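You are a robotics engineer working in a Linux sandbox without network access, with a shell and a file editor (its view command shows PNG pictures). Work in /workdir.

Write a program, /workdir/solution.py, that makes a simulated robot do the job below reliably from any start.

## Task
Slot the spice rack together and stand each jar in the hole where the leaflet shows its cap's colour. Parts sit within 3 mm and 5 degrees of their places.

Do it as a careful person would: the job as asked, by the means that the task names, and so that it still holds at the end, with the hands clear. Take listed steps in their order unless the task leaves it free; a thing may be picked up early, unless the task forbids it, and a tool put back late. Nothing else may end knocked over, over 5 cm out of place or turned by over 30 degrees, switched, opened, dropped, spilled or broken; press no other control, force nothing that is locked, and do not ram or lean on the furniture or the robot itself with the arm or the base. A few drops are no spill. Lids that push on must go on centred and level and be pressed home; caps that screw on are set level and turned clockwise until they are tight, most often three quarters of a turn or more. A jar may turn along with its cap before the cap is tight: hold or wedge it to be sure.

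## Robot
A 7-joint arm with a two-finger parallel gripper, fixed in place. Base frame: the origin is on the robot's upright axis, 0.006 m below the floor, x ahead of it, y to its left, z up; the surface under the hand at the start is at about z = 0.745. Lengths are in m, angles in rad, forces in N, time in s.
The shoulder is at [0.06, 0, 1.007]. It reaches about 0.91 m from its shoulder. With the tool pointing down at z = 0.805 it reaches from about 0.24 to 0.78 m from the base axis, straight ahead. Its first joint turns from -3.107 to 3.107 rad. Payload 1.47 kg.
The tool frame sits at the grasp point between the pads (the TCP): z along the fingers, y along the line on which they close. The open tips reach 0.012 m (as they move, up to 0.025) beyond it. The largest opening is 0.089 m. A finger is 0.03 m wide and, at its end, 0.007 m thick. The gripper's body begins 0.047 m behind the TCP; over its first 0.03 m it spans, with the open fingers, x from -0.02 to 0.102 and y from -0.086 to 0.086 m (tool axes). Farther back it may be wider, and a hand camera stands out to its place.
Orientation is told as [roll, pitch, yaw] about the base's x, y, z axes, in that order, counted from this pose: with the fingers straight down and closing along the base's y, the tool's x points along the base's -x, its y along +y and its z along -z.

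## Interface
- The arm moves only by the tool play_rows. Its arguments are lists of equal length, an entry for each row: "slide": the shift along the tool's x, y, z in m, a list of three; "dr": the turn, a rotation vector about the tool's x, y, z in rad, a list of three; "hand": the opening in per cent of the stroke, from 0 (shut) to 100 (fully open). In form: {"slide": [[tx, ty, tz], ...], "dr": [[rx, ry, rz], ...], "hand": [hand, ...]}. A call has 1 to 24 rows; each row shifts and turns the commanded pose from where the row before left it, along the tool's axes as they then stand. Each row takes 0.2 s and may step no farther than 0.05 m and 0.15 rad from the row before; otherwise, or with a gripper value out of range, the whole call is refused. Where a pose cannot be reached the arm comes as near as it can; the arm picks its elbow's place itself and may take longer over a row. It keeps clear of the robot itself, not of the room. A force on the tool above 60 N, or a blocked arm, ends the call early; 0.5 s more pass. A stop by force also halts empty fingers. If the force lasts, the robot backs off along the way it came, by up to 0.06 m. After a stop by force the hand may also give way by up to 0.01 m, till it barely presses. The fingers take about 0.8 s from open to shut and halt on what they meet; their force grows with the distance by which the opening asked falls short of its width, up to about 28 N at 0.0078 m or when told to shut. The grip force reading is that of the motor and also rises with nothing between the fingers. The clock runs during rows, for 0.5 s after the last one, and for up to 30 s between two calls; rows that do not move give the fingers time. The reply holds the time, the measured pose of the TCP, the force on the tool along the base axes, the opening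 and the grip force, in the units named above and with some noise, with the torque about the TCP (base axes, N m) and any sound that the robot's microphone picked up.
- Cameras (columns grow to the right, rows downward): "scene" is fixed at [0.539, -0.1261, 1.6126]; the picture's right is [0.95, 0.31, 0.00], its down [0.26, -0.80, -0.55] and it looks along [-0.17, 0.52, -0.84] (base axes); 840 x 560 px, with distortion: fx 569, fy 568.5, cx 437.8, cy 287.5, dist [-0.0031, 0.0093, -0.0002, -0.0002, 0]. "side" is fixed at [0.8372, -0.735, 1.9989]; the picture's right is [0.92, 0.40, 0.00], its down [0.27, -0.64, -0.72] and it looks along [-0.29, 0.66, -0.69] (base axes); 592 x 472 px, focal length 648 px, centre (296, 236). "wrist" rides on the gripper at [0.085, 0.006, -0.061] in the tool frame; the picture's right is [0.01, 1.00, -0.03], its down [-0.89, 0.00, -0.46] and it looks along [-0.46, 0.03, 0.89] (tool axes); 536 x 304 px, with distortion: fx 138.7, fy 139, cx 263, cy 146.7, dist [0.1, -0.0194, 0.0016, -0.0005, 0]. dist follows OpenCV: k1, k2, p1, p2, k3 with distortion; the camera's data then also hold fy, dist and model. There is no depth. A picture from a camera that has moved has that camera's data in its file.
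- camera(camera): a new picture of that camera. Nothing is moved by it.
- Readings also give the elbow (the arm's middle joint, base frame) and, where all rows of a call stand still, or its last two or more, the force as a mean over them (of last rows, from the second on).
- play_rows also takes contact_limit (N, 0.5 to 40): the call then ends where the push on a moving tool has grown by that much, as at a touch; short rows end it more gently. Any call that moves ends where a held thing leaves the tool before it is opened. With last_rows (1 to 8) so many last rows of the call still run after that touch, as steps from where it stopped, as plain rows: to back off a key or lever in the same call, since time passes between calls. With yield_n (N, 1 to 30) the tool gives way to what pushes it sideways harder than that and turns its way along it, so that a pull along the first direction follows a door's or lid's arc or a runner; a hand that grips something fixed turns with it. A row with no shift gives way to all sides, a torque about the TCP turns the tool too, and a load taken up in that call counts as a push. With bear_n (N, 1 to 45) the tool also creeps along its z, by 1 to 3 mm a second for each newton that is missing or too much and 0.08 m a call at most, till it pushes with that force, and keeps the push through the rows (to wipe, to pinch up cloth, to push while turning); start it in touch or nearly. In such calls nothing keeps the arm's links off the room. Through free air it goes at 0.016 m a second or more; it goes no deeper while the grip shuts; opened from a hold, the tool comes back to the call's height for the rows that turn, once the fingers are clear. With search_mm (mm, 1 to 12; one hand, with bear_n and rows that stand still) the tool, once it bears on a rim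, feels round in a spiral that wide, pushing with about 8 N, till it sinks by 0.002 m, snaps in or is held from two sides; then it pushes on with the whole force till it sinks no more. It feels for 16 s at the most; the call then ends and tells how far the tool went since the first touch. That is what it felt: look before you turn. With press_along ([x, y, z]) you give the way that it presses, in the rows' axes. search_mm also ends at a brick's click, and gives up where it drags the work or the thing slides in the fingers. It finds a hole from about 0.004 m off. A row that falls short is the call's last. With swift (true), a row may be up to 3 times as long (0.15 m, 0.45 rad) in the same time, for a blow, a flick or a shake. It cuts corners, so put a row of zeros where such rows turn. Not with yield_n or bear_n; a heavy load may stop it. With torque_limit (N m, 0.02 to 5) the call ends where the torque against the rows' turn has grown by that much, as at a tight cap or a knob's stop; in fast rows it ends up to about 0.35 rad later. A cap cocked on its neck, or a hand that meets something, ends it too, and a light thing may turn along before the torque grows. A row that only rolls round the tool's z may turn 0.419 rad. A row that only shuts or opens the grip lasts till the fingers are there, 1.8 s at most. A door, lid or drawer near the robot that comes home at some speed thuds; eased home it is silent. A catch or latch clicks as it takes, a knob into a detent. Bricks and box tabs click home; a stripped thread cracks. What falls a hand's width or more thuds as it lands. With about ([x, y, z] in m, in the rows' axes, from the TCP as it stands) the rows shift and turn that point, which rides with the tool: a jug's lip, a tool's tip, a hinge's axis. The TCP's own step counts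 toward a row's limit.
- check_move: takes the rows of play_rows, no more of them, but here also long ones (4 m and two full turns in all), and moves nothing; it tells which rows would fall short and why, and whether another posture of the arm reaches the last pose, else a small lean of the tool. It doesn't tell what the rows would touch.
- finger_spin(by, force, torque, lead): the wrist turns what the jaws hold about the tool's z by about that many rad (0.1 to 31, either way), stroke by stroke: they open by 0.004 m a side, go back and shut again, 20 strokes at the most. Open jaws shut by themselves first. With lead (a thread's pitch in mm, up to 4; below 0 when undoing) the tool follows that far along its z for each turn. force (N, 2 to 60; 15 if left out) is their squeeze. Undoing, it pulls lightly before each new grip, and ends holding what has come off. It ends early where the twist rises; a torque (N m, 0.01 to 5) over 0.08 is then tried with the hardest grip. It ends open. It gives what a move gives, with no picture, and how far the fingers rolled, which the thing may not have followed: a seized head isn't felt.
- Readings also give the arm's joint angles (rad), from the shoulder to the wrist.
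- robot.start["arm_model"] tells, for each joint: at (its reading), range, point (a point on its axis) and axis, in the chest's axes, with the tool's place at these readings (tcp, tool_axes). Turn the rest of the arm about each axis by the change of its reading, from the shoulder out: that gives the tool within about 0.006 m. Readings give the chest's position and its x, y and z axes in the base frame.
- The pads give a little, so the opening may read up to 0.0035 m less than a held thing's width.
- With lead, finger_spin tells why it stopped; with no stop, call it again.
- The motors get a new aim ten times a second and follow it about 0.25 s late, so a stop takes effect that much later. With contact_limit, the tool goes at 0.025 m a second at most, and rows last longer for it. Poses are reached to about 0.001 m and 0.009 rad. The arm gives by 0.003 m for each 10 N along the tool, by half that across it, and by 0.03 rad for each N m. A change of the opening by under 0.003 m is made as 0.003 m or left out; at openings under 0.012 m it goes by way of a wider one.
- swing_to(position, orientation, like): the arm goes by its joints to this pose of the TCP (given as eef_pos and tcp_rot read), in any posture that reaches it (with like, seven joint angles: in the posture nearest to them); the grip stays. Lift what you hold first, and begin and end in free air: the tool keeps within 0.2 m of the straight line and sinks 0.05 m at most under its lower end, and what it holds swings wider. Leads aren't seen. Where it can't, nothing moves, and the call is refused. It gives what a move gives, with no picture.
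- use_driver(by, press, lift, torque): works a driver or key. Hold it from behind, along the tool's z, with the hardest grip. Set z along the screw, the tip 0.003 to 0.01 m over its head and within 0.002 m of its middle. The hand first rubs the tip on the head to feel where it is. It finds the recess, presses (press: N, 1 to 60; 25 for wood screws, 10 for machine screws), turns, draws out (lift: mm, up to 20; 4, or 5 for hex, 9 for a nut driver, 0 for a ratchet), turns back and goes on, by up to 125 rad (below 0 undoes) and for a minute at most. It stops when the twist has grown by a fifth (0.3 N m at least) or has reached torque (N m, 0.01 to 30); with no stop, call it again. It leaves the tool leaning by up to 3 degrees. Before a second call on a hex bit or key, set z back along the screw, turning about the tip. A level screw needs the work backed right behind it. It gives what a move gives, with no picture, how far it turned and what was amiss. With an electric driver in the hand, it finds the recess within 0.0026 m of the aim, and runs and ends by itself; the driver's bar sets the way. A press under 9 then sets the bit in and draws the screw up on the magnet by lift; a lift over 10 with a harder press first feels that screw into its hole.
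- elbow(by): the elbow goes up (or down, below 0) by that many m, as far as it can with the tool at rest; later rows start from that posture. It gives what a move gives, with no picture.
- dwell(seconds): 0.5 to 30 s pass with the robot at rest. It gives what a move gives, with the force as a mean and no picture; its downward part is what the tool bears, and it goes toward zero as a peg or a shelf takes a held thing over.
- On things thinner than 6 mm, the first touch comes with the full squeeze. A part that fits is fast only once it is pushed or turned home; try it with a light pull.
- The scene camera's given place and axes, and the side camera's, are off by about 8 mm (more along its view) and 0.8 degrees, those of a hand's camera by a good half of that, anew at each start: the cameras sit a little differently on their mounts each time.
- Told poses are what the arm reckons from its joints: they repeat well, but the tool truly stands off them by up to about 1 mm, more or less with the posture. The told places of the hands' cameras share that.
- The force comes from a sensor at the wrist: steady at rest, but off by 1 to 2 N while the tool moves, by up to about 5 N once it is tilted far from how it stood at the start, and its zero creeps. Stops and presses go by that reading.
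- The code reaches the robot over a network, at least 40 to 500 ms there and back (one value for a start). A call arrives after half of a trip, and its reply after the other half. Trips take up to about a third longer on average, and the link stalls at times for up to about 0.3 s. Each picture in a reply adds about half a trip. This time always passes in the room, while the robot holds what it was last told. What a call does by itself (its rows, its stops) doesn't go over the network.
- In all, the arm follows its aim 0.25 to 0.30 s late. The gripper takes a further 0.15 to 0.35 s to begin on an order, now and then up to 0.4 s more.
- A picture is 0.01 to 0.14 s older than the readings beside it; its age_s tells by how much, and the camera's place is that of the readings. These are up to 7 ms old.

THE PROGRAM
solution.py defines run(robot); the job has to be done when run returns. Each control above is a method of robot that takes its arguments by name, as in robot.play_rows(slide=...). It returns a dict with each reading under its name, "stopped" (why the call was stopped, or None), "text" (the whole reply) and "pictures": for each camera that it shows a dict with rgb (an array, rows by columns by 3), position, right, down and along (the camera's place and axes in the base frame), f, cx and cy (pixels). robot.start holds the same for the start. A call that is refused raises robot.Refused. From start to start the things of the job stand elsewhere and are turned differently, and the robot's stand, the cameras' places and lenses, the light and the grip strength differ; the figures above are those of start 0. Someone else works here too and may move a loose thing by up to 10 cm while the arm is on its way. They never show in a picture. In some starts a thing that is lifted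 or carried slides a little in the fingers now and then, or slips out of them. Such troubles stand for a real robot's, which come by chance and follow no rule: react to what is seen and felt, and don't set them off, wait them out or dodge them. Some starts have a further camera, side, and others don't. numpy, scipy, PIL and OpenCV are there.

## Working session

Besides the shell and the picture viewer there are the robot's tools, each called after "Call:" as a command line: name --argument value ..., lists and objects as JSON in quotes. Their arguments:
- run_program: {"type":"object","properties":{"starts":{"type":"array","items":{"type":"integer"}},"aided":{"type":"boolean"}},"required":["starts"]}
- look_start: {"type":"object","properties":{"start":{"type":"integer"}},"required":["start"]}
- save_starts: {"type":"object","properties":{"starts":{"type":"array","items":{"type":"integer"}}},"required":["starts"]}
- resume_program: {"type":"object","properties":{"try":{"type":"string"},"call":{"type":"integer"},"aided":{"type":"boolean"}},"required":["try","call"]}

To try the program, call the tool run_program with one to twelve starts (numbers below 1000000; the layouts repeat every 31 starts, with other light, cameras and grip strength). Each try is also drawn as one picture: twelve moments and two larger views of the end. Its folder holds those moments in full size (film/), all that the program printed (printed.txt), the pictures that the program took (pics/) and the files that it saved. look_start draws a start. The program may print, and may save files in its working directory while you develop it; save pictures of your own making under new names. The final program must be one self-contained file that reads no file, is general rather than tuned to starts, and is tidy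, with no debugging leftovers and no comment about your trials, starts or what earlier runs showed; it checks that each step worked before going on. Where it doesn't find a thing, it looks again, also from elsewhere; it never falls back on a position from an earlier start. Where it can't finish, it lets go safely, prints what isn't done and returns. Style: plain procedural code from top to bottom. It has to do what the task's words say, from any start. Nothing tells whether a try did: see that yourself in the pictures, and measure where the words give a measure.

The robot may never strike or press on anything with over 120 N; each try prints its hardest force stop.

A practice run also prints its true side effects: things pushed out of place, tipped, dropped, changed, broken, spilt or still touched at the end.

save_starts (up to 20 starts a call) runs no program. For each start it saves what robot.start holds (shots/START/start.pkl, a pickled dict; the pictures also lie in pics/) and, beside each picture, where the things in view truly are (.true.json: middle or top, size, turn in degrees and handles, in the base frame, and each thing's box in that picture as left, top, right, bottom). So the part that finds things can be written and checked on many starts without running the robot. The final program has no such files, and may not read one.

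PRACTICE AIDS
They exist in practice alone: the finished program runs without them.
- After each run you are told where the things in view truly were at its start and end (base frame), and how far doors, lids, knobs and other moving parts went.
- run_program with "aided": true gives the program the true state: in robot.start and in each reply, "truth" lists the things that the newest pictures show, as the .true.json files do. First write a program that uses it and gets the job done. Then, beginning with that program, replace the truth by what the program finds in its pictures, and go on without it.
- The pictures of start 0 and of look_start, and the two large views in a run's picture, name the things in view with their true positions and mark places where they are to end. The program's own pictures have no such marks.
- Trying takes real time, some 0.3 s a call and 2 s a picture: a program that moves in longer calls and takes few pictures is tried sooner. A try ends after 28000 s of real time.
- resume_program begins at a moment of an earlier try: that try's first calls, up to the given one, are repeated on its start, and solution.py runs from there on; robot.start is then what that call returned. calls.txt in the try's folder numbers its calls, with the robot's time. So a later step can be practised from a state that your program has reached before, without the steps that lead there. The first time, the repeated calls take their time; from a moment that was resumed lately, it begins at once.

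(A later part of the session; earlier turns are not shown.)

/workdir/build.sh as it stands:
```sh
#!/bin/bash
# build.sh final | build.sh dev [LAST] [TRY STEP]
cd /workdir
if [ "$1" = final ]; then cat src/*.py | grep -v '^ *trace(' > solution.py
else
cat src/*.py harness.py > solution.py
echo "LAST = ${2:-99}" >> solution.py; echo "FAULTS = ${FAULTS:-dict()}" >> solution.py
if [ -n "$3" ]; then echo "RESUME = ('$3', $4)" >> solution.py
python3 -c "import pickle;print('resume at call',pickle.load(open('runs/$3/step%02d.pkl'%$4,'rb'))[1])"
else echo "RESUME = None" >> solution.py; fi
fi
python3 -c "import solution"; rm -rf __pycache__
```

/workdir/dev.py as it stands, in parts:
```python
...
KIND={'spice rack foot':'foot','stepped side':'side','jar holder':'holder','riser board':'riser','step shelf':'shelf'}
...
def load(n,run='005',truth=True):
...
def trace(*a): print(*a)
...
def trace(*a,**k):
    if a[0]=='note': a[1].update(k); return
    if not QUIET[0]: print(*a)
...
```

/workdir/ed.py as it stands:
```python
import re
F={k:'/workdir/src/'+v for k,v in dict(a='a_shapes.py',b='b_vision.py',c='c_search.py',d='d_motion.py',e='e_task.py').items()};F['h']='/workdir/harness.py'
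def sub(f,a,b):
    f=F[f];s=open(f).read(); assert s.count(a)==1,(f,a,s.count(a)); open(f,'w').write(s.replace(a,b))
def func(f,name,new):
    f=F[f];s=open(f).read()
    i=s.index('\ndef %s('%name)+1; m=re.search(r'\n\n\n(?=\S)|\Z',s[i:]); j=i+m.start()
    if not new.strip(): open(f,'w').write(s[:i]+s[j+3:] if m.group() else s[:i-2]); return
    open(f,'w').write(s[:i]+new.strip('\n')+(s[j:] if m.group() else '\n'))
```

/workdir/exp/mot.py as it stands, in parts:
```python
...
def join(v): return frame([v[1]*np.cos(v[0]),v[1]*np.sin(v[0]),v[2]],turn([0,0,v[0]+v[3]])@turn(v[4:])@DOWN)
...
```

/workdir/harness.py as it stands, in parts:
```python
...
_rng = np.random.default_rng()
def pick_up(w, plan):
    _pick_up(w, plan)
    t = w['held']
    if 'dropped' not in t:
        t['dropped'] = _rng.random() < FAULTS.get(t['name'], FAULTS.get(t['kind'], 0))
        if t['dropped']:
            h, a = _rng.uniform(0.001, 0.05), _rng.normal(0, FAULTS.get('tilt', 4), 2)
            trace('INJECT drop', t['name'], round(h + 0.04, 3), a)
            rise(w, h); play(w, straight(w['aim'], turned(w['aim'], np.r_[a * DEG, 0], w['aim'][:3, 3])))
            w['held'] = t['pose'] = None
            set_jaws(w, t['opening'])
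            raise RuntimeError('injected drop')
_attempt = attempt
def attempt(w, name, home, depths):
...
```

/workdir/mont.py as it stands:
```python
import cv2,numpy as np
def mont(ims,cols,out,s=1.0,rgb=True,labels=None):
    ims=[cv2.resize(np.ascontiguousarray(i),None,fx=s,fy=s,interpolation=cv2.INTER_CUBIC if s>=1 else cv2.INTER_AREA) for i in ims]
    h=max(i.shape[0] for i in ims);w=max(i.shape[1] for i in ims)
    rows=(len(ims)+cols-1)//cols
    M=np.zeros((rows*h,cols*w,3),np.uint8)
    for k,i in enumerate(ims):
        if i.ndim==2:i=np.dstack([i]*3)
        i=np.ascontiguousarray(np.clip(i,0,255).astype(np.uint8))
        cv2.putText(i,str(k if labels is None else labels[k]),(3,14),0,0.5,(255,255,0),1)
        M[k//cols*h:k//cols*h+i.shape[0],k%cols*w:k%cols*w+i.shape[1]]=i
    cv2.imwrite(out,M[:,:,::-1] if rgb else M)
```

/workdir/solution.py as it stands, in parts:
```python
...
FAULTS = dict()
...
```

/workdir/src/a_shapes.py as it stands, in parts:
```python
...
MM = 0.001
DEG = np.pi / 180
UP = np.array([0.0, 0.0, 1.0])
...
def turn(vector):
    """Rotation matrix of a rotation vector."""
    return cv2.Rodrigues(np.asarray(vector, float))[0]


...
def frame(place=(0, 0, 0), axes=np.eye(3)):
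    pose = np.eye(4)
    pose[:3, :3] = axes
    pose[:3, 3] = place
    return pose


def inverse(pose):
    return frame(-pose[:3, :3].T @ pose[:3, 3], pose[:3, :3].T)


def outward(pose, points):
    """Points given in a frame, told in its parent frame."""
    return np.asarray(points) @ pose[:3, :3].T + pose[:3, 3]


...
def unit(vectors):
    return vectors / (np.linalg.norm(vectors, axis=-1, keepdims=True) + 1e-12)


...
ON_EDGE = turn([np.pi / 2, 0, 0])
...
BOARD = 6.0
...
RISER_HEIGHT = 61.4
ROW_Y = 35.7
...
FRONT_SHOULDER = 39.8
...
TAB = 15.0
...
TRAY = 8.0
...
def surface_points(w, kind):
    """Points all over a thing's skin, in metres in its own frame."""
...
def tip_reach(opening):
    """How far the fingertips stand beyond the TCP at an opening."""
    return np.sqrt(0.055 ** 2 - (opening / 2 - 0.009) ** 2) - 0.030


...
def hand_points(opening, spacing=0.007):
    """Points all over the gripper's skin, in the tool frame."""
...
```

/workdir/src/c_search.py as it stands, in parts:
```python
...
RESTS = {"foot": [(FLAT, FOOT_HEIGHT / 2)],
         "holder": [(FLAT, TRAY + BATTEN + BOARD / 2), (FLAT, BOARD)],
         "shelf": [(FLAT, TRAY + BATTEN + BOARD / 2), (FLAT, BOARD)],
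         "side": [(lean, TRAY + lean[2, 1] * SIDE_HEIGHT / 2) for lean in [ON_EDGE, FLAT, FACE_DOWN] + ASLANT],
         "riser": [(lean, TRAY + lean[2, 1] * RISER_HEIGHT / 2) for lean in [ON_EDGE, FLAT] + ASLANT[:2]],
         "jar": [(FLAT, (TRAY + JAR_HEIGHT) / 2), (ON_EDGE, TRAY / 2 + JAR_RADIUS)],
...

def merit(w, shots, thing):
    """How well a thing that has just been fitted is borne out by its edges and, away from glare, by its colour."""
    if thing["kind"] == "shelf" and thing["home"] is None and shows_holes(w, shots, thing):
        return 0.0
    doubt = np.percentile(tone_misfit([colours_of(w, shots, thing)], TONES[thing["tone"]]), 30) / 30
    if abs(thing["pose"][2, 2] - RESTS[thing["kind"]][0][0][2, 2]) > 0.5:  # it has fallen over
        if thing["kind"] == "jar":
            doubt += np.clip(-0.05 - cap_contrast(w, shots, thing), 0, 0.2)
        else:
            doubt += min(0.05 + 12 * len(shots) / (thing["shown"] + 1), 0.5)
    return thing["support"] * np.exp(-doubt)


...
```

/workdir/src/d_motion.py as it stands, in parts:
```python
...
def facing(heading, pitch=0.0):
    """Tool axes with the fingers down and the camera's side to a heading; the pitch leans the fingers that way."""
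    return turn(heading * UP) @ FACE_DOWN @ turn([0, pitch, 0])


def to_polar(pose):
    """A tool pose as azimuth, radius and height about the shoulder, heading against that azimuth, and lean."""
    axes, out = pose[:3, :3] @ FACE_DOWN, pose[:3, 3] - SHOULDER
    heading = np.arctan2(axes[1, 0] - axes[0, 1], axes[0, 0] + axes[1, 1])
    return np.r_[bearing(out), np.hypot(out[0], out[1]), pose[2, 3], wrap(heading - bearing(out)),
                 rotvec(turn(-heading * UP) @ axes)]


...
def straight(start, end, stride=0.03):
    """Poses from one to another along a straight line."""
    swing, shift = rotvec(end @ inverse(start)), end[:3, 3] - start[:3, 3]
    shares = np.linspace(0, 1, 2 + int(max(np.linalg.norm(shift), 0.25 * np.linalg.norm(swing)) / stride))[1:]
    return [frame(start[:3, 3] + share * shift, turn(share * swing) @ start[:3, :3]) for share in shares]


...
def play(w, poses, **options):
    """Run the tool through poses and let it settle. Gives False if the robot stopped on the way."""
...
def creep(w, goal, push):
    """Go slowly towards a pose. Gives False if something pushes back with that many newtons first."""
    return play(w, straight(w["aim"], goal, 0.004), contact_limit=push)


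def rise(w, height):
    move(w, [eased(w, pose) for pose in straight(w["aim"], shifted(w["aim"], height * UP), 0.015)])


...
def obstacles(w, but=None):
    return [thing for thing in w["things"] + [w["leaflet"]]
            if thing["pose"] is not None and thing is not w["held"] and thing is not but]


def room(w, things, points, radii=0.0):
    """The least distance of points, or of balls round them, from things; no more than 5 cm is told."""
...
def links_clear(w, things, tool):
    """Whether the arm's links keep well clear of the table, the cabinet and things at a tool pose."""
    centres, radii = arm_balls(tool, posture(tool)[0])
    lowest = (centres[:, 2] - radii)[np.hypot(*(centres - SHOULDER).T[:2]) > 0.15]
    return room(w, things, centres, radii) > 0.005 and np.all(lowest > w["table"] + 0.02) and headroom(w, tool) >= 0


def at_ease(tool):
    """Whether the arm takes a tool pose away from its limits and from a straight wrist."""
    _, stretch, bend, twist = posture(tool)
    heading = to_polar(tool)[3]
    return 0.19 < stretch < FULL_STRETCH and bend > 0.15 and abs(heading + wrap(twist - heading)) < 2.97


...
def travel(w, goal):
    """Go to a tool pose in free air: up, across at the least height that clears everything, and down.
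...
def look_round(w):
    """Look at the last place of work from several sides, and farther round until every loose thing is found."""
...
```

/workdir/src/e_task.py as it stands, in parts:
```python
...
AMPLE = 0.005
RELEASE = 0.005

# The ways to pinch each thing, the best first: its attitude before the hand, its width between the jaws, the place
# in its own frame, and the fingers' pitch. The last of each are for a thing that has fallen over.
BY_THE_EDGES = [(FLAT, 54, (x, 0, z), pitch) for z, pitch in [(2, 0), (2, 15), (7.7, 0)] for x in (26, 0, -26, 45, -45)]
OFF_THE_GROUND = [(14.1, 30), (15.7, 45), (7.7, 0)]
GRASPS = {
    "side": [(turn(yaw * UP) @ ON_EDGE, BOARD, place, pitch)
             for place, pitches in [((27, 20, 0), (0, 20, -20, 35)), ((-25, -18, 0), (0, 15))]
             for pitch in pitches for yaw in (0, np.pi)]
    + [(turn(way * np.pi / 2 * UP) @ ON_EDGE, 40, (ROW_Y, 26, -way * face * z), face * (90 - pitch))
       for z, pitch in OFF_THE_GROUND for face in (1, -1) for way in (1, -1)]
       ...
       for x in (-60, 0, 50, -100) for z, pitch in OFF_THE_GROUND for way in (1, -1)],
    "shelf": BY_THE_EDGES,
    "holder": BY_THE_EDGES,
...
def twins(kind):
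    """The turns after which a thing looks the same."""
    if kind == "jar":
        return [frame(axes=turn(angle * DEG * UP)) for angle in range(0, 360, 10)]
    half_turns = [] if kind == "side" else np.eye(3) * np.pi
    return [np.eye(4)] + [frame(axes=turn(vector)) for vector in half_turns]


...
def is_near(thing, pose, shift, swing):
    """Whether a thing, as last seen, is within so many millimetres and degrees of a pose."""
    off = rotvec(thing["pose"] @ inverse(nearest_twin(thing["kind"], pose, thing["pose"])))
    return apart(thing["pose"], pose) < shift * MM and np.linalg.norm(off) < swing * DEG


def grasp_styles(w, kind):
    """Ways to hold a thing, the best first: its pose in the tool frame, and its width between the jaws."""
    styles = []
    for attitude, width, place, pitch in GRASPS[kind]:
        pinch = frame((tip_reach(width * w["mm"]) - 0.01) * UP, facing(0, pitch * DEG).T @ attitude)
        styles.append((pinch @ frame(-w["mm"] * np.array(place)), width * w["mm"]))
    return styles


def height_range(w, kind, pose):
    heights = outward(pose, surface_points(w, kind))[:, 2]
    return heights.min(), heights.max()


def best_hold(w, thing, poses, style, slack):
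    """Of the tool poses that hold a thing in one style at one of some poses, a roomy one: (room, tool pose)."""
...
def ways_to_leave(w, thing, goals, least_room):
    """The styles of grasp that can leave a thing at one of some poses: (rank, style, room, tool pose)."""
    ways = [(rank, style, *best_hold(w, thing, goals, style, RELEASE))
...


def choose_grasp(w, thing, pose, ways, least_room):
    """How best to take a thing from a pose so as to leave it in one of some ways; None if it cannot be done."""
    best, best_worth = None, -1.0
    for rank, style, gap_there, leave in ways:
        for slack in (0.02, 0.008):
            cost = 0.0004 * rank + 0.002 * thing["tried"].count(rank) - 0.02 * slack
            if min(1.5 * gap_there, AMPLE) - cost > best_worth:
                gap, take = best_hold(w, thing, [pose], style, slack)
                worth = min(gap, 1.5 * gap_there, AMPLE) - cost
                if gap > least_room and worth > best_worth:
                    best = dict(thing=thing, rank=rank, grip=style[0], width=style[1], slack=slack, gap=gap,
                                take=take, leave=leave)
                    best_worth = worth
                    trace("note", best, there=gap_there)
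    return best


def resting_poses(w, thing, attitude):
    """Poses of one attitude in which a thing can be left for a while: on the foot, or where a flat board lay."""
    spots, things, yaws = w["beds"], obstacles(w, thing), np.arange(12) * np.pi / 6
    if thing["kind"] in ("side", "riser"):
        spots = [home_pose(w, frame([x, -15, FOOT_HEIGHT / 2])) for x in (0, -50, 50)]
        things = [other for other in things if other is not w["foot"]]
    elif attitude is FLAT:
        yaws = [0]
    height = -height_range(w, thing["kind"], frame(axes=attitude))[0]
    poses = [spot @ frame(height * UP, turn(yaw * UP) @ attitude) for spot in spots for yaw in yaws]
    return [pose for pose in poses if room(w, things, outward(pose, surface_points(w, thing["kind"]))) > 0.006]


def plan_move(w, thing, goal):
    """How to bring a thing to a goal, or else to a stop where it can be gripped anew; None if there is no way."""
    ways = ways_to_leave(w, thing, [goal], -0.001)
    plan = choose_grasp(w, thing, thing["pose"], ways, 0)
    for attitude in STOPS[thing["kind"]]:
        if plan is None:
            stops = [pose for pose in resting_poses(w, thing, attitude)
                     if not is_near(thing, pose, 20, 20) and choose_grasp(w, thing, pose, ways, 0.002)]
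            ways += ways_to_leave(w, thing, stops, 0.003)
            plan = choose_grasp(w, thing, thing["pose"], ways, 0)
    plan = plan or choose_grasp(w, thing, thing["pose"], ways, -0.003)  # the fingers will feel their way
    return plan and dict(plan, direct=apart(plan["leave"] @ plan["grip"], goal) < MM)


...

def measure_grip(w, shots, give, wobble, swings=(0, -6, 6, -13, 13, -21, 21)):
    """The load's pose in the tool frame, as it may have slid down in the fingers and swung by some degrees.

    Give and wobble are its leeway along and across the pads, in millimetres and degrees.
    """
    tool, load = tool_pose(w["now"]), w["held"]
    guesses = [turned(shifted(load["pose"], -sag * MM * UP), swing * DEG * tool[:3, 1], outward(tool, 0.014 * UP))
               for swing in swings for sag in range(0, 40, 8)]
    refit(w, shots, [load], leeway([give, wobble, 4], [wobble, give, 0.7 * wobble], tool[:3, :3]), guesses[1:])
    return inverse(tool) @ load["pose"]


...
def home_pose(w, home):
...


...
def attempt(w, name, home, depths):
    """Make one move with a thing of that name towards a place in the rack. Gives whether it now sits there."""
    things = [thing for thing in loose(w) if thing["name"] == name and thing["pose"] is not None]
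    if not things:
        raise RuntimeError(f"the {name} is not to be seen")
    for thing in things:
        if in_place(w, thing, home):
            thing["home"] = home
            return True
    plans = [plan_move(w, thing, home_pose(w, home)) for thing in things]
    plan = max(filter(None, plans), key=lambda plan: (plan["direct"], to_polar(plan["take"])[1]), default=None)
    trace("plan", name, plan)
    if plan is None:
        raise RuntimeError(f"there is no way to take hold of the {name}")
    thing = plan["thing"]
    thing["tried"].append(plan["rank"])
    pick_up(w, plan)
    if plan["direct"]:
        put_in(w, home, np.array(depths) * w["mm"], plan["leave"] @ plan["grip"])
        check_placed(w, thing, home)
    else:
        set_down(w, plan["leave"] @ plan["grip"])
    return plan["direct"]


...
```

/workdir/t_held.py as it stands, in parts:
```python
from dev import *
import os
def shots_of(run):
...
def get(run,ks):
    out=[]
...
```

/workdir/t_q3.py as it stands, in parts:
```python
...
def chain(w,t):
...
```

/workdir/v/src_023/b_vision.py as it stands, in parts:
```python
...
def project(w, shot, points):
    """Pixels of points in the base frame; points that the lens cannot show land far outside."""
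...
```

```bash
cd /workdir && cat > t_q4.py <<'E'
from t_q3 import *
for f in ['/tmp/fallen_019_start36_41.pkl','/tmp/fallen_019_start39_193.pkl']:
    w,i=pickle.load(open(f,'rb'));t=w['things'][i];print(f,np.round((np.array(height_range(w,t['kind'],t['pose']))-w['table'])/MM,1))
    for r,(grip,width) in enumerate(grasp_styles(w,t['kind'])):
        if r<12: continue
        o=[]
        for tool in t['pose']@twins(t['kind'])@inverse(grip):
            if tool[2,2]>0.1: continue
            P=outward(tool,np.vstack([hand_points(width),hand_points(width+0.008)]))
            near=min(obstacles(w,t),key=lambda x:room(w,[x],P))
            o.append('ease %d links %d room %.1f %s floor %.1f'%(at_ease(tool),links_clear(w,obstacles(w,t),tool),room(w,[near],P)/MM,near['name'],(P[:,2].min()-min(height_range(w,t['kind'],t['pose'])[0],w['table']+TRAY*w['mm']))/MM))
        if o and (t['kind']=='side' or r%2==0): print(r,GRASPS[t['kind']][r][2:],' | '.join(o))
E
python3 t_q4.py
```

```text
/tmp/fallen_019_start36_41.pkl [-0.3 29.3]
13 ((35.7, 26, 14.1), 60) ease 0 links 1 room -12.0 pink jar floor 1.2
14 ((35.7, 26, 14.1), -60) ease 0 links 1 room -8.6 pink jar floor 2.2
17 ((35.7, 26, 15.7), 45) ease 0 links 0 room -16.2 pink jar floor -27.3
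18 ((35.7, 26, 15.7), -45) ease 0 links 0 room -16.2 pink jar floor 3.1
21 ((35.7, 26, 7.7), 90) ease 1 links 1 room -8.5 pink jar floor 1.0
22 ((35.7, 26, 7.7), -90) ease 1 links 1 room -1.0 foot floor 1.0
24 ((-35.7, -26, np.float64(7.7)), 0) ease 1 links 1 room 5.7 foot floor 3.3
25 ((-35.7, -26, np.float64(7.7)), 0) ease 1 links 1 room 5.7 foot floor 3.3
/tmp/fallen_019_start39_193.pkl [11.3 34.4]
12 ((-60, 0, 14.1), 30) ease 1 links 1 room -3.1 shelf floor 2.5 | ease 0 links 1 room -3.1 shelf floor 2.7
14 ((-60, 0, 15.7), 45) ease 1 links 1 room -3.0 shelf floor 2.6 | ease 1 links 1 room -3.9 black jar floor 2.8
16 ((-60, 0, 7.7), 0) ease 1 links 1 room -2.8 shelf floor 2.3 | ease 0 links 1 room -3.0 shelf floor 2.5
18 ((0, 0, 14.1), 30) ease 1 links 1 room -3.0 shelf floor 2.6 | ease 0 links 1 room -3.0 shelf floor 2.6
20 ((0, 0, 15.7), 45) ease 1 links 1 room -2.9 shelf floor 2.7 | ease 0 links 1 room -2.9 shelf floor 2.7
22 ((0, 0, 7.7), 0) ease 0 links 1 room -2.9 shelf floor 2.4 | ease 0 links 1 room -2.9 shelf floor 2.4
24 ((50, 0, 14.1), 30) ease 1 links 1 room -3.0 shelf floor 2.7 | ease 0 links 1 room -3.1 shelf floor 2.6
26 ((50, 0, 15.7), 45) ease 1 links 1 room -2.9 shelf floor 2.7 | ease 0 links 1 room -3.0 shelf floor 2.6
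28 ((50, 0, 7.7), 0) ease 0 links 1 room -3.0 shelf floor 2.5 | ease 1 links 1 room -2.8 shelf floor 2.3
30 ((-100, 0, 14.1), 30) ease 1 links 1 room -3.0 shelf floor 2.5 | ease 1 links 1 room -6.8 black jar floor 2.8
32 ((-100, 0, 15.7), 45) ease 1 links 1 room -3.1 shelf floor 2.5 | ease 1 links 1 room -15.2 black jar floor 2.8
34 ((-100, 0, 7.7), 0) ease 1 links 1 room -2.7 shelf floor 2.2 | ease 0 links 1 room -3.0 shelf floor 2.5
```

```bash
cd /workdir && cat > /tmp/e.py <<'E'
import sys; sys.path.insert(0,'/workdir')
from ed import *
sub('e','''choose_grasp(w, thing, pose, ways, 0.002)]
            ways += ways_to_leave(w, thing, stops, 0.003)''','''choose_grasp(w, thing, pose, ways, 0)]
            ways += ways_to_leave(w, thing, stops, 0)''')
sub('e','''ways, -0.003)  # the fingers''','''ways, -0.002)  # the fingers''')
sub('e','''def measure_grip(w, shots,''','''def drag_free(w, thing):
    """Draw a thing that lies hemmed in a little way into the open, with the shut fingertips on its back."""
    things, points = obstacles(w, thing), outward(thing["pose"], surface_points(w, thing["kind"]))
    shift = max((turn(heading * UP) @ [0.03, 0, 0] for heading in HEADINGS),
                key=lambda shift: room(w, things, points + shift) + room(w, things, points + 2 * shift))
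    w["spot"], depth = points.mean(0), np.ptp(points[:, 2])
    tools = [frame(w["spot"] + tip_reach(0) * UP, facing(heading)) for heading in HEADINGS]
    gaps = [min(room(w, things, outward(at, hand_points(0))) if at_ease(at) and links_clear(w, things, at) else -1
                for at in (tool, shifted(tool, shift))) for tool in tools]
    if depth > 0.05 or max(gaps) < 0:
        raise RuntimeError(f"there is no way to take hold of the {thing['name']}")
    tool, w["opening"] = tools[np.argmax(gaps)], 0
    travel(w, shifted(tool, (depth / 2 + 0.02) * UP))
    if not creep(w, shifted(tool, -0.005 * UP), 3):
        play(w, straight(w["aim"], shifted(w["aim"], shift), 0.002), bear_n=5)
    trace("dragged", shift, w["now"]["ft_force"], w["now"]["stopped"])
    thing["pose"], thing["tried"] = None, []
    rise(w, 0.1)
    look_round(w)


def measure_grip(w, shots,''')
sub('e','''RELEASE = 0.005
''','''RELEASE = 0.005
HEADINGS = np.arange(12) * np.pi / 6
''')
sub('e','''obstacles(w, thing), np.arange(12) * np.pi / 6
''','''obstacles(w, thing), HEADINGS
''')
sub('e','''    plans = [plan_move(w, thing, home_pose(w, home)) for thing in things]
    plan = max(filter(None, plans), key=lambda plan: (plan["direct"], to_polar(plan["take"])[1]), default=None)
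    trace("plan", name, plan)
    if plan is None:
        raise RuntimeError(f"there is no way to take hold of the {name}")
    thing = plan["thing"]
''','''    things.sort(key=lambda thing: (has_fallen(thing), np.hypot(*thing["pose"][:2, 3])), reverse=True)
    plans = [plan_move(w, thing, home_pose(w, home)) for thing in things]
    plan = max(filter(None, plans), key=lambda plan: (plan["gap"] > 0) - len(plan["thing"]["tried"]) // 3, default=None)
    thing = plan["thing"] if plan else things[0]
    trace("plan", name, plan)
    if plan is None or has_fallen(thing) and thing["tried"].count(plan["rank"]) > 1:
        drag_free(w, thing)
        return False
''')
sub('c','''    if abs(thing["pose"][2, 2] - RESTS[thing["kind"]][0][0][2, 2]) > 0.5:  # it has fallen over
''','''    if has_fallen(thing):
''')
sub('c','''def merit(w, shots, thing):''','''def has_fallen(thing):
    """Whether a thing that should stand has tipped over."""
    usual = RESTS[thing["kind"]][0][0]
    return abs(abs(thing["pose"][2, 2]) - usual[2, 2]) > 0.5


def merit(w, shots, thing):''')
sub('h','''            rise(w, h); play(''','''            rise(w, h)
            if FAULTS.get('carry'):
                d = unit((w['middle'] - w['aim'][:3, 3]) * [1, 1, 0]) @ turn(_rng.normal(0, 0.6) * UP) * _rng.uniform(0.012, FAULTS['carry'])
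                creep(w, shifted(w['aim'], d), 3)
            play(''')
E
python3 /tmp/e.py; python3 t_q3.py
```

```text
019_start36_41.pkl
    side
    STOP r25 gap 3.4 [ 0.69  0.59  0.77 -0.98  0.22  0.08] [ 0.43  0.48  0.78  0.48 -0.    0.  ] 8s
    STOP r21 gap 0.0 [ 0.26  0.45  0.78 -0.92 -0.   -0.  ] [ 0.51  0.47  0.83 -2.22 -0.   -1.57] 1s
    direct r1 gap 11.9 [ 0.47  0.46  0.84 -0.6  -0.    0.  ] [ 0.57  0.59  0.83  2.44  0.   -0.  ] 0s
019_start36_68.pkl
    side
    direct r18 gap 8.1 [ 0.96  0.47  0.84 -0.11  0.22  0.05] [ 0.52  0.58  0.83 -2.23 -0.    0.78] 0s
019_start39_193.pkl
    riser
    None
020_start37_37.pkl
    side
    STOP r12 gap 4.0 [ 1.4   0.64  0.79  0.96 -0.    0.47] [ 1.09  0.63  0.84 -1.43  0.   -1.05] 1s
    direct r1 gap 10.3 [ 1.05  0.62  0.84 -2.95  0.    0.  ] [1.18 0.68 0.83 2.67 0.   0.  ] 0s
024_start42_39.pkl
    side
    direct r13 gap 0.0 [ 1.36  0.48  0.83  1.51 -0.12 -0.07] [ 1.13  0.57  0.83  1.26  0.   -1.05] 0s
```

```bash
cd /workdir && cat > /tmp/e.py <<'E'
import sys; sys.path.insert(0,'/workdir')
from ed import *
s=open('/workdir/src/e_task.py').read()
i=s.index('BY_THE_EDGES = ');j=s.index('    "shelf": BY_THE_EDGES')
sub('e',s[i:j],'''BY_THE_EDGES = [(FLAT, 54, (x, 0, z), pitch) for z, pitch in [(2, 0), (2, 15), (8.3, 0)] for x in (26, 0, -26, 45, -45)]
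GRASPS = {
    "side": [(turn(yaw * UP) @ ON_EDGE, BOARD, place, pitch)
             for place, pitches in [((27, 20, 0), (0, 20, -20, 35)), ((-25, -18, 0), (0, 15))]
             for pitch in pitches for yaw in (0, np.pi)]
    + [(face @ turn(way * np.pi / 2 * UP), 40, (ROW_Y, 26, 0), way * face[2, 2] * pitch)
       for pitch in (30, 45, 0) for face in (FLAT, FACE_DOWN) for way in (1, -1)]
    + [(face @ turn(yaw * UP), FRONT_SHOULDER + TAB, (-ROW_Y, -26, 0), 0)
       for face in (FLAT, FACE_DOWN) for yaw in (0, np.pi)],
    "riser": [(ON_EDGE, BOARD, (x, 12, 0), pitch) for pitch in (0, 20, -20, 45) for x in (26, 0, -26)]
    + [(FLAT, RISER_HEIGHT, (way * x, 0, 0), way * pitch)
       for x in (-60, 0, 50, -100) for pitch in (30, 45, 0) for way in (1, -1)],
''')
func('e','grasp_styles','''def grasp_styles(w, kind):
    """Ways to hold a thing, the best first: its pose in the tool frame, and its width between the jaws."""
    styles = []
    for attitude, width, place, pitch in GRASPS[kind]:
        pose, width = frame(axes=attitude) @ frame(-w["mm"] * np.array(place)), width * w["mm"]
        tool = frame(axes=facing(0, pitch * DEG)) @ frame((0.01 - tip_reach(width)) * UP)
        if kind in ("side", "riser"):  # the fingers stay just clear of what a fallen board lies on
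            too_low = height_range(w, kind, pose)[0] + 0.8 * MM - outward(tool, hand_points(width))[:, 2].min()
            tool = shifted(tool, max(too_low, 0) * UP)
        styles.append((inverse(tool) @ pose, width))
    return styles
''')
func('e','choose_grasp','''def choose_grasp(w, thing, pose, ways, least_room):
    """How best to take a thing from a pose so as to leave it in one of some ways; None if it cannot be done."""
    best, best_worth = None, -1.0
    for rank, style, gap_there, leave in ways:
        for slack in (0.02, 0.008):
            cost = 0.0004 * rank + 0.002 * thing["tried"].count(rank) - 0.02 * slack
            if min(1.5 * gap_there, AMPLE) - cost > best_worth:
                gap, take = best_hold(w, thing, [pose], style, slack)
                worth = min(gap, 1.5 * gap_there, AMPLE) - cost
                if gap > least_room and worth > best_worth:
                    best = dict(thing=thing, rank=rank, grip=style[0], width=style[1], slack=slack,
                                take=take, leave=leave, gap=gap, worth=worth)
                    best_worth = worth
                    trace("note", best, there=gap_there)
    return best
''')
sub('e','''            stops = [pose for pose in resting_poses(w, thing, attitude)
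                     if not is_near(thing, pose, 20, 20) and choose_grasp(w, thing, pose, ways, 0)]
            ways += ways_to_leave(w, thing, stops, 0)''','''            onward = [choose_grasp(w, thing, pose, ways, 0) for pose in resting_poses(w, thing, attitude)
                      if not is_near(thing, pose, 20, 20)]
            onward = sorted(filter(None, onward), key=lambda later: -later["worth"])
            ways += ways_to_leave(w, thing, [later["take"] @ later["grip"] for later in onward], 0)''')
E
python3 /tmp/e.py; python3 t_q3.py; cat > t_q5.py <<'E'
from t_q3 import *
w,i=pickle.load(open('/tmp/fallen_019_start39_193.pkl','rb'));t=w['things'][i];p0=t['pose']
d=unit((w['middle']-p0[:3,3])*[1,1,0])
for s in (0.02,0.03):
    t['pose']=shifted(p0,d*s+0.006*UP);print(s,*chain(w,t),sep='\n    ')
E
python3 t_q5.py
```

```text
019_start36_41.pkl
    side
    STOP r24 gap 2.4 [ 0.69  0.59  0.77  2.16 -0.22 -0.08] [ 0.47  0.48  0.78 -0.08 -0.    0.  ] 7s
    direct r17 gap 7.2 [0.57 0.55 0.79 1.39 0.   0.79] [ 0.51  0.57  0.83  0.92  0.   -0.78] 0s
019_start36_68.pkl
    side
    direct r16 gap 8.7 [ 0.96  0.48  0.85 -0.11  0.22  0.05] [ 0.52  0.58  0.83 -2.23 -0.    0.78] 0s
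019_start39_193.pkl
    riser
    None
020_start37_37.pkl
    side
    STOP r23 gap 0.3 [ 1.39  0.63  0.79  0.97 -0.   -0.05] [ 1.09  0.63  0.83 -1.42  0.   -1.57] 1s
    direct r1 gap 10.3 [ 1.05  0.62  0.84 -2.95  0.    0.  ] [1.18 0.68 0.83 2.67 0.   0.  ] 0s
024_start42_39.pkl
    side
    direct r17 gap 4.9 [ 1.36  0.48  0.83  1.49 -0.12  0.19] [ 1.12  0.56  0.83  1.27  0.   -0.79] 0s
0.02
    STOP r14 gap 5.5 [ 1.13  0.48  0.79 -2.17  0.29 -0.77] [ 0.91  0.54  0.94 -2.38  0.    0.79] 5s
    direct r9 gap 10.9 [ 0.97  0.54  0.85  2.28 -0.    0.79] [ 0.95  0.59  0.8   1.25 -0.   -0.79] 0s
0.03
    STOP r14 gap 8.4 [ 1.12  0.49  0.79 -2.16  0.29 -0.77] [ 0.91  0.54  0.94 -2.38  0.    0.79] 5s
    direct r9 gap 10.9 [ 0.97  0.54  0.85  2.28 -0.    0.79] [ 0.95  0.59  0.8   1.25 -0.   -0.79] 0s
```

```bash
cd /workdir && cat > /tmp/e.py <<'E'
import sys; sys.path.insert(0,'/workdir')
from ed import *
sub('e','way * face[2, 2] * pitch','way * pitch')
E
python3 /tmp/e.py; python3 t_q3.py | cut -c1-40 | tr '\n' ' '; FAULTS="dict(side=0.6,riser=1,carry=0.06,tilt=6)" ./build.sh dev 3
```

```text
019_start36_41.pkl     side     STOP r24 gap 2.4 [ 0.69  0.59  0.77      direct r17 gap 7.2 [0.57 0.55 0.79 1 019_start36_68.pkl     side     direct r16 gap 8.7 [ 0.96  0.48  0.8 019_start39_193.pkl     riser     None 020_start37_37.pkl     side     STOP r15 gap 5.1 [ 1.4   0.64  0.79      direct r1 gap 10.3 [ 1.05  0.62  0.8 024_start42_39.pkl     side     direct r17 gap 4.9 [ 1.36  0.48  0.8 
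```

Call:
run_program --starts '[36,39]' --aided true

```text
start 36: the program ran to its end; ended at 976 s after 361 calls; force stops 0; side effects: none; picture: runs/025_start36/film.png
truly, at the start (base frame, m): spice rack foot middle [0.514, 0.203, 0.749], turned -98.0 degrees; stepped side middle [0.371, 0.418, 0.799], turned 93.0 degrees; jar holder middle [0.442, 0.481, 0.759], turned -175.0 degrees; stepped side middle [0.513, 0.424, 0.799], turned 93.0 degrees; jar holder middle [0.449, -0.015, 0.759], turned 175.0 degrees; riser board middle [0.45, -0.081, 0.778], turned 3.0 degrees; step shelf middle [0.439, 0.557, 0.759], turned 1.0 degrees; salt jar middle [0.365, 0.185, 0.789], turned 107.0 degrees; chilli jar middle [0.324, 0.24, 0.789], turned 156.0 degrees; cumin jar middle [0.716, -0.01, 0.781], turned -149.0 degrees; pepper jar middle [0.637, 0.003, 0.781], turned 47.0 degrees; ginger jar middle [0.37, 0.123, 0.789], turned -21.0 degrees; paprika jar middle [0.649, 0.256, 0.781], turned 46.0 degrees; sumac jar middle [0.286, 0.033, 0.781], turned 163.0 degrees; basil jar middle [0.275, -0.103, 0.781], turned 173.0 degrees; garlic jar middle [0.383, 0.243, 0.789], turned 45.0 degrees
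truly, at the end (base frame, m): spice rack foot middle [0.515, 0.205, 0.749], turned -97.0 degrees; stepped side middle [0.501, 0.09, 0.798], turned -97.0 degrees; jar holder middle [0.442, 0.483, 0.759], turned -174.0 degrees; stepped side middle [0.528, 0.321, 0.798], turned -97.0 degrees; jar holder middle [0.452, -0.017, 0.759], turned 178.0 degrees; riser board middle [0.531, 0.204, 0.776], turned -97.0 degrees; step shelf middle [0.438, 0.557, 0.759], turned 1.0 degrees; salt jar middle [0.365, 0.185, 0.789], turned 107.0 degrees; chilli jar middle [0.324, 0.24, 0.789], turned 156.0 degrees; cumin jar middle [0.716, -0.01, 0.781], turned -149.0 degrees; pepper jar middle [0.637, 0.003, 0.781], turned 47.0 degrees; ginger jar middle [0.37, 0.123, 0.789], turned -21.0 degrees; paprika jar middle [0.654, 0.253, 0.781], turned 43.0 degrees; sumac jar middle [0.286, 0.033, 0.781], turned 163.0 degrees; basil jar middle [0.275, -0.103, 0.781], turned 173.0 degrees; garlic jar middle [0.383, 0.243, 0.789], turned 45.0 degrees
Setback: injected drop.
Setback: injected drop.
Setback: the fingers did not close on the side.
Setback: injected drop.
Setback: the riser is not where it was.
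Setback: the riser is not to be seen.
Setback: the riser is not where it was.
CRASH SystemError('last step')

start 39: the program ran to its end; ended at 1368 s after 437 calls; force stops 0; side effects: none; picture: runs/025_start39/film.png
truly, at the start (base frame, m): spice rack foot middle [0.392, 0.448, 0.745], turned -56.0 degrees; stepped side middle [0.145, 0.489, 0.8], turned 129.0 degrees; jar holder middle [0.112, 0.655, 0.755], turned -135.0 degrees; stepped side middle [0.266, 0.587, 0.8], turned 129.0 degrees; jar holder middle [0.169, 0.591, 0.755], turned -134.0 degrees; riser board middle [0.307, 0.367, 0.776], turned 127.0 degrees; step shelf middle [0.246, 0.322, 0.755], turned 128.0 degrees; basil jar middle [0.397, 0.08, 0.787], turned 69.0 degrees; chilli jar middle [0.441, 0.243, 0.787], turned 15.0 degrees; cumin jar middle [0.635, 0.347, 0.78], turned 89.0 degrees; sumac jar middle [0.454, 0.127, 0.787], turned -162.0 degrees; ginger jar middle [0.531, 0.316, 0.787], turned -94.0 degrees; paprika jar middle [0.593, 0.177, 0.78], turned -71.0 degrees; garlic jar middle [0.35, 0.157, 0.787], turned -24.0 degrees; salt jar middle [0.482, 0.287, 0.787], turned 151.0 degrees; turmeric jar middle [0.488, 0.193, 0.787], turned -38.0 degrees
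truly, at the end (base frame, m): spice rack foot middle [0.381, 0.457, 0.745], turned -57.0 degrees; stepped side middle [0.449, 0.351, 0.798], turned -57.0 degrees; jar holder middle [0.113, 0.655, 0.755], turned -135.0 degrees; stepped side middle [0.312, 0.564, 0.798], turned -57.0 degrees; jar holder middle [0.169, 0.591, 0.755], turned -134.0 degrees; riser board middle [0.291, 0.41, 0.759], turned 123.0 degrees; step shelf middle [0.223, 0.337, 0.755], turned 125.0 degrees; basil jar middle [0.397, 0.08, 0.787], turned 69.0 degrees; chilli jar middle [0.441, 0.243, 0.787], turned 15.0 degrees; cumin jar middle [0.635, 0.347, 0.78], turned 89.0 degrees; sumac jar middle [0.454, 0.127, 0.787], turned -162.0 degrees; ginger jar middle [0.531, 0.316, 0.787], turned -94.0 degrees; paprika jar middle [0.593, 0.177, 0.78], turned -71.0 degrees; garlic jar middle [0.35, 0.157, 0.787], turned -24.0 degrees; salt jar middle [0.482, 0.287, 0.787], turned 151.0 degrees; turmeric jar middle [0.488, 0.193, 0.787], turned -38.0 degrees
Setback: injected drop.
Setback: the fingers did not close on the side.
Setback: the fingers did not close on the side.
Setback: injected drop.
Setback: the side is not where it was.
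Setback: the side is not to be seen.
Setback: the fingers did not close on the side.
Setback: injected drop.
Setback: the riser is not between the fingers.
Setback: the fingers did not close on the riser.
Setback: the fingers did not close on the riser.
Setback: the fingers did not close on the riser.
CRASH SystemError('last step')
```

```bash
cd /workdir && for s in 36 39; do echo == $s; grep "plan\|gripped\|SETBACK\|INJECT\|dragged\|STOPPED\|FORCE\|SOUND\|STEP" runs/025_start$s/trace.txt | grep -v "injected drop" | sed 's/  */ /g' | cut -c1-150; done
```

```text
== 36
[36] match plan 4 1 [0.93 0.69 0.38 0.29 0. ]
[36] STEP 1 side real 102 cpu 46 sim 85 [0.824, 0.428, 0.03, 1.494, -0.016, 0.965, 0.01]
[36] plan side direct rank 0 gap 10.8 there 11.9 slack 0.02 take [0.78 0.6 0.83 2.41 0. 0. ] leave [ 0.57 0.59 0.83 -0.7 -0. 0. ]
[44] gripped 0.0055 0.0057 [0.2, -0.6, 0.2] [-0.04, 0.02, 0.0]
[45] INJECT drop side 0.046 [-3.143 -8.042]
[63] plan side direct rank 1 gap 11.9 there 10.8 slack 0.02 take [ 0.65 0.61 0.84 -0.62 0. -0. ] leave [ 0.57 0.59 0.83 2.44 0. -0. ]
[70] gripped 0.0055 0.0057 [0.0, 0.1, 0.1] [-0.03, 0.0, -0.01]
[92] STEP 2 side real 230 cpu 50 sim 219 [0.368, -0.086, -0.133, 2.285, -0.014, 0.838, 0.009]
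[92] plan side direct rank 0 gap 10.9 there 12.0 slack 0.02 take [ 0.97 0.5 0.83 2.22 -0. 0. ] leave [ 0.18 0.47 0.83 -0.31 -0. 0. ]
[100] gripped 0.0055 0.0057 [0.3, -0.4, 0.2] [-0.01, 0.02, 0.0]
[101] INJECT drop side 0.052 [2.212 2.178]
[118] plan side direct rank 19 gap 8.5 there 11.3 slack 0.02 take [1.01 0.54 0.8 0.5 0.01 0.73] leave [ 0.24 0.49 0.83 -1.94 -0. -0.79]
[125] gripped 0.0297 0.0381 [-0.3, 0.0, 0.1] [-0.03, -0.07, 0.01]
[126] SETBACK the fingers did not close on the side
[137] plan side direct rank 15 gap 1.4 there 11.3 slack 0.02 take [1.01 0.54 0.79 0.5 0.01 0.46] leave [ 0.23 0.49 0.83 -1.93 -0. -1.05]
[144] gripped 0.038 0.0381 [-0.3, 0.1, 0.1] [-0.04, -0.06, 0.0]
[172] STEP 3 riser real 392 cpu 64 sim 387 [0.204, -0.08, 0.028, 2.281, 0.002, 0.841, -0.002]
[172] plan riser direct rank 0 gap 12.0 there 8.3 slack 0.02 take [-0.2 0.42 0.8 0.26 -0. 0. ] leave [0.44 0.52 0.8 1. 0. 0. ]
[179] gripped 0.0055 0.0057 [0.7, 0.2, 0.4] [-0.06, 0.03, 0.0]
[180] INJECT drop riser 0.059 [3.442 4.45 ]
[215] plan riser STOP rank 13 gap 5.4 there 11.8 slack 0.02 take [-0.09 0.5 0.78 0.1 0.15 0.56] leave [ 0.39 0.47 0.92 1.05 0. -1.05]
[222] gripped 0.0584 0.0585 [0.1, 0.5, 0.5] [-0.11, -0.02, 0.03]
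[231] plan riser direct rank 9 gap 11.9 there 1.2 slack 0.02 take [ 0.41 0.51 0.85 -0.54 -0. 0.78] leave [ 0.43 0.52 0.8 1.01 0. -0.78]
[235] SETBACK the riser is not where it was
[268] SETBACK the riser is not to be seen
[279] plan riser STOP rank 18 gap 12.0 there 11.9 slack 0.02 take [ 0.66 0.63 0.8 0.23 0. -0.22] leave [0.37 0.48 0.87 0.54 0. 1.05]
[286] gripped 0.0589 0.0585 [0.2, 0.2, 0.3] [-0.02, 0.05, -0.01]
[294] plan riser direct rank 4 gap 11.8 there 11.8 slack 0.02 take [ 0.3 0.48 0.87 -0.96 -0. 1.22] leave [ 0.4 0.51 0.8 1.05 0. -0.35]
[297] SETBACK the riser is not where it was
[309] plan riser STOP rank 16 gap 1.0 there 10.2 slack 0.02 take [0.44 0.54 0.78 0.29 0. 0.01] leave [0.47 0.5 0.92 0.98 0. 1.57]
[316] gripped 0.0589 0.0585 [1.4, -0.4, 1.9] [-0.07, -0.04, -0.03]
[325] plan riser direct rank 9 gap 12.0 there 1.2 slack 0.02 take [ 0.41 0.5 0.85 -0.54 0. 0.79] leave [ 0.43 0.52 0.8 1.01 0. -0.78]
[336] gripped 0.0055 0.0057 [-0.3, 0.5, -0.2] [-0.1, 0.0, 0.03]
== 39
[30] match plan 5 1 [0.87 0.66 0.23 0.15 0.11 0. ]
[30] STEP 1 side real 100 cpu 45 sim 84 [1.449, 0.574, -0.122, 1.285, 0.082, 1.038, -0.054]
[30] plan side direct rank 0 gap 10.6 there 12.0 slack 0.02 take [ 1.26 0.6 0.84 2.57 -0. 0. ] leave [ 1.11 0.64 0.83 -0.51 0. -0. ]
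[38] gripped 0.0065 0.0062 [-0.4, 0.0, 0.5] [0.0, -0.06, 0.0]
[39] INJECT drop side 0.063 [10.615 8.372]
[58] plan side direct rank 12 gap 4.7 there 11.2 slack 0.02 take [ 1.11 0.54 0.79 1.12 -0. -0.48] leave [ 1.06 0.63 0.83 -2.03 0. 1.05]
[66] gripped 0.034 0.0415 [-0.1, -0.2, 2.7] [0.01, -0.04, 0.0]
[67] SETBACK the fingers did not close on the side
[79] plan side direct rank 17 gap 8.1 there 11.7 slack 0.02 take [ 1.1 0.55 0.79 -1.98 0. 0.74] leave [ 1.05 0.63 0.83 1.12 -0. -0.79]
[87] gripped 0.034 0.0415 [-0.1, -0.5, 0.0] [0.05, -0.02, -0.04]
[88] SETBACK the fingers did not close on the side
[100] plan side direct rank 0 gap 10.7 there 12.0 slack 0.02 take [ 1.44 0.48 0.84 2.39 -0. 0. ] leave [ 1.11 0.64 0.83 -0.51 -0. -0. ]
[108] gripped 0.0065 0.0062 [0.1, 0.0, 0.5] [0.03, 0.04, 0.0]
[109] INJECT drop side 0.072 [-2.794 -8.352]
[128] plan side STOP rank 14 gap 11.1 there 11.7 slack 0.02 take [ 1.42 0.5 0.8 -2.26 -0. -0.1 ] leave [ 0.96 0.59 0.84 1.21 -0. 1.05]
[136] gripped 0.0415 0.0415 [-0.3, 0.3, 0.1] [-0.02, -0.06, 0.01]
[145] plan side direct rank 1 gap 10.3 there 10.5 slack 0.02 take [0.93 0.57 0.85 2.82 0. 0. ] leave [1.11 0.64 0.83 2.64 0. 0. ]
[150] SETBACK the side is not where it was
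[186] plan side direct rank 13 gap 3.9 there 11.7 slack 0.02 take [ 1.11 0.55 0.79 -1.98 0. 0.48] leave [ 1.06 0.63 0.83 1.11 -0. -1.05]
[195] gripped 0.0415 0.0415 [0.1, -0.1, -0.2] [0.05, 0.0, 0.01]
[215] STEP 2 side real 856 cpu 383 sim 644 [0.929, 0.253, -0.202, 1.876, 0.061, 0.923, -0.056]
[215] SETBACK the side is not to be seen
[246] plan side direct rank 2 gap 8.8 there 12.0 slack 0.02 take [ 1.45 0.7 0.84 -0.6 -0.32 -0.33] leave [ 0.7 0.55 0.83 -0.1 -0. -0.35]
[253] gripped 0.0 0.0062 [1.0, -0.7, 1.0] [0.12, 0.21, 0.07]
[254] SETBACK the fingers did not close on the side
[276] plan side STOP rank 22 gap 0.6 there 0.7 slack 0.02 take [ 0.77 0.56 0.78 1.38 -0. 0. ] leave [ 0.93 0.5 0.78 -0.86 -0. -0. ]
[283] gripped 0.0415 0.0415 [0.7, 0.1, 0.5] [-0.01, 0.14, 0.02]
[292] plan side direct rank 15 gap 0.3 there 11.4 slack 0.008 take [0.94 0.49 0.78 2.27 0. 0.52] leave [ 0.74 0.57 0.83 -1.72 0. -1.05]
[300] gripped 0.0415 0.0415 [0.9, -0.2, 0.9] [0.04, 0.21, 0.05]
[320] STEP 3 riser real 1528 cpu 791 sim 1036 [0.33, 0.272, 0.449, 1.883, -0.152, 0.915, 0.094]
[320] plan riser direct rank 1 gap 11.6 there 11.6 slack 0.02 take [ 0.98 0.44 0.8 1.24 -0. -0. ] leave [ 0.92 0.57 0.8 1.24 -0. 0. ]
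[328] gripped 0.0065 0.0062 [0.8, -0.3, 0.1] [0.07, 0.13, 0.02]
[329] INJECT drop riser 0.047 [ 2.103 -5.104]
[345] plan riser STOP rank 15 gap 6.1 there 11.9 slack 0.02 take [1.13 0.5 0.79 1.08 0.04 0.79] leave [ 0.9 0.52 0.94 0.74 -0. -0.78]
[351] SETBACK the riser is not between the fingers
[362] plan riser STOP rank 15 gap 6.1 there 11.9 slack 0.02 take [1.13 0.5 0.79 1.08 0.04 0.79] leave [ 0.9 0.52 0.94 0.74 -0. -0.78]
[369] gripped 0.0556 0.0637 [1.2, 0.9, 0.1] [-0.07, 0.15, -0.14]
[370] SETBACK the fingers did not close on the riser
[381] plan riser STOP rank 21 gap 9.0 there 11.9 slack 0.02 take [1.01 0.47 0.79 1.19 0.04 0.79] leave [ 0.89 0.51 0.88 -0.82 -0. -0.79]
[388] gripped 0.0556 0.0637 [1.4, 0.6, -0.1] [-0.05, 0.15, -0.14]
[389] SETBACK the fingers did not close on the riser
[401] plan riser STOP rank 15 gap 6.2 there 11.9 slack 0.02 take [1.13 0.5 0.79 1.08 0.04 0.79] leave [ 0.9 0.52 0.94 0.74 -0. -0.78]
[404] dragged [-0.026 0.015 0. ] [3.4, -1.0, 5.3] None
[415] plan riser STOP rank 15 gap 3.6 there 11.9 slack 0.02 take [ 0.92 0.44 0.79 -1.94 -0.05 0.79] leave [ 0.93 0.52 0.94 0.69 0. -0.79]
[423] gripped 0.0559 0.0637 [0.8, -0.4, -0.2] [0.08, 0.09, 0.05]
[424] SETBACK the fingers did not close on the riser
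```

```bash
cd /workdir && grep "gone?" runs/025_start39/trace.txt; sed -n '/^\[22[2-9]\]/p;/^\[23[01]\]/p;/^\[28[6-9]\]/p;/^\[29[0-4]\]/p;/^\[31[6-9]\]/p;/^\[32[0-5]\]/p' runs/025_start36/trace.txt | grep refit | cut -c1-130; sed -n '/^\[13[6-9]\]/p;/^\[14[0-5]\]/p' runs/025_start39/trace.txt | grep refit| cut -c1-130; cat > t_q2.py <<'E'
from t_held import *
import dev
dev.trace=lambda *a,**k:0
for R,a,b in [('025_start36',222,231),('025_start36',286,294),('025_start36',316,325),('025_start39',136,145)]:
    ks=[j for j in shots_of(R) if a<j<b]
    w,S=get(R,ks[:2]);L=w['held'];u=min([u for u in w['truth'] if KIND.get(u['name'])==L['kind']],key=lambda u:np.linalg.norm(u['centre']-L['pose'][:3,3]))
    p0=L['pose'];measure_grip(w,S,4,0.3)
    print(R,ks,u,'\n   prior',np.round((p0[:3,3]-u['centre'])@p0[:3,:3]/MM,1),np.round(p0[2,:3],3),'meas',np.round((L['pose'][:3,3]-u['centre'])@p0[:3,:3]/MM,1),np.round(L['pose'][2,:3],3))
ims=[]
for R,k in [('025_start39',66),('025_start39',369),('025_start36',231)]:
    ks=[j for j in shots_of(R) if j<k][-2:]
    P=[pickle.load(open(f'runs/{R}/shot{j:03d}.pkl','rb')) for j in ks]
    w,S=get(R,ks);c=project(w,S[1],w['aim'][None,:3,3])[0].astype(int)
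    ims.append(np.hstack([cv2.resize(P[0][2]['rgb'][140:304,140:390],(600,394),interpolation=cv2.INTER_CUBIC),cv2.resize(P[1][2]['rgb'][c[1]-50:c[1]+80,c[0]-80:c[0]+80],(485,394),interpolation=cv2.INTER_CUBIC)]))
cv2.imwrite('/tmp/v.png',np.vstack(ims)[:,:,::-1])
E
python3 t_q2.py | cut -c1-330
```

```text
[252] gone? side 0.16 101
[351] gone? riser 0.04 85
[368] gone? riser 0.2 86
[387] gone? riser 0.2 95
[227] refit riser 1.6 [289] [ 4.7  0.7 -6.8] [-0.1 -4.2  0.5]
[227] refit riser 2.0 [274] [-0.1 -0.1 -5.3] [ 0.1 -5.2 -0.1]
[227] refit riser 2.0 [274] [-0.2 -0.1 -5.3] [ 0.1 -5.2 -0. ]
[227] refit riser 2.0 [272] [-0.4 -0.1 -5.4] [ 0.1 -5.2 -0. ]
[227] refit riser 2.01 [274] [ 0.  -0.  -5.4] [ 0.1 -5.3 -0.1]
[290] refit riser 1.92 [153] [ 1.2 -0.4 -0.8] [-0.1 -0.1 -0.4]
[321] refit riser 2.17 [146] [ 0.5 -0.  -0. ] [-0.   0.   0.6]
[141] refit side 2.28 [99] [ 0.2  0.1 -0.3] [-1.1 -0.2  0.4]
025_start36 [226, 227] {'name': 'riser board', 'centre': [0.502, 0.211, 0.903], 'size': [0.21, 0.006, 0.059], 'yaw': -96.0, 'tilt': 90, 'foot_top_z': [0.798, 1.008]} 
   prior [-2.4  0.3  6.2] [1.    0.002 0.004] meas [-2.4  0.3  0.8] [ 0.996  0.003 -0.087]
025_start36 [289, 290] {'name': 'riser board', 'centre': [0.495, 0.158, 0.902], 'size': [0.21, 0.006, 0.059], 'yaw': -69.0, 'tilt': 90, 'foot_top_z': [0.797, 1.007]} 
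   prior [-0.   0.3 -0.6] [-1.     0.003 -0.002] meas [ 1.1 -0.1 -1.4] [-1.    -0.003 -0.001]
025_start36 [320, 321] {'name': 'riser board', 'centre': [0.499, 0.206, 0.901], 'size': [0.21, 0.006, 0.059], 'yaw': -22.0, 'tilt': 91, 'foot_top_z': [0.796, 1.007]} 
   prior [ 0.1 -0.9 -1.3] [-1.     0.001 -0.002] meas [ 0.7 -0.9 -1.3] [-1.     0.012 -0.002]
025_start39 [140, 141] {'name': 'stepped side', 'centre': [0.379, 0.44, 0.849], 'size': [0.006, 0.125, 0.111], 'yaw': -56.0, 'tilt': 1, 'foot_top_z': [0.793, 0.906]} 
   prior [0.3 0.7 0.1] [0.001 1.    0.001] meas [ 0.5  0.7 -0.1] [0.008 1.    0.019]
```

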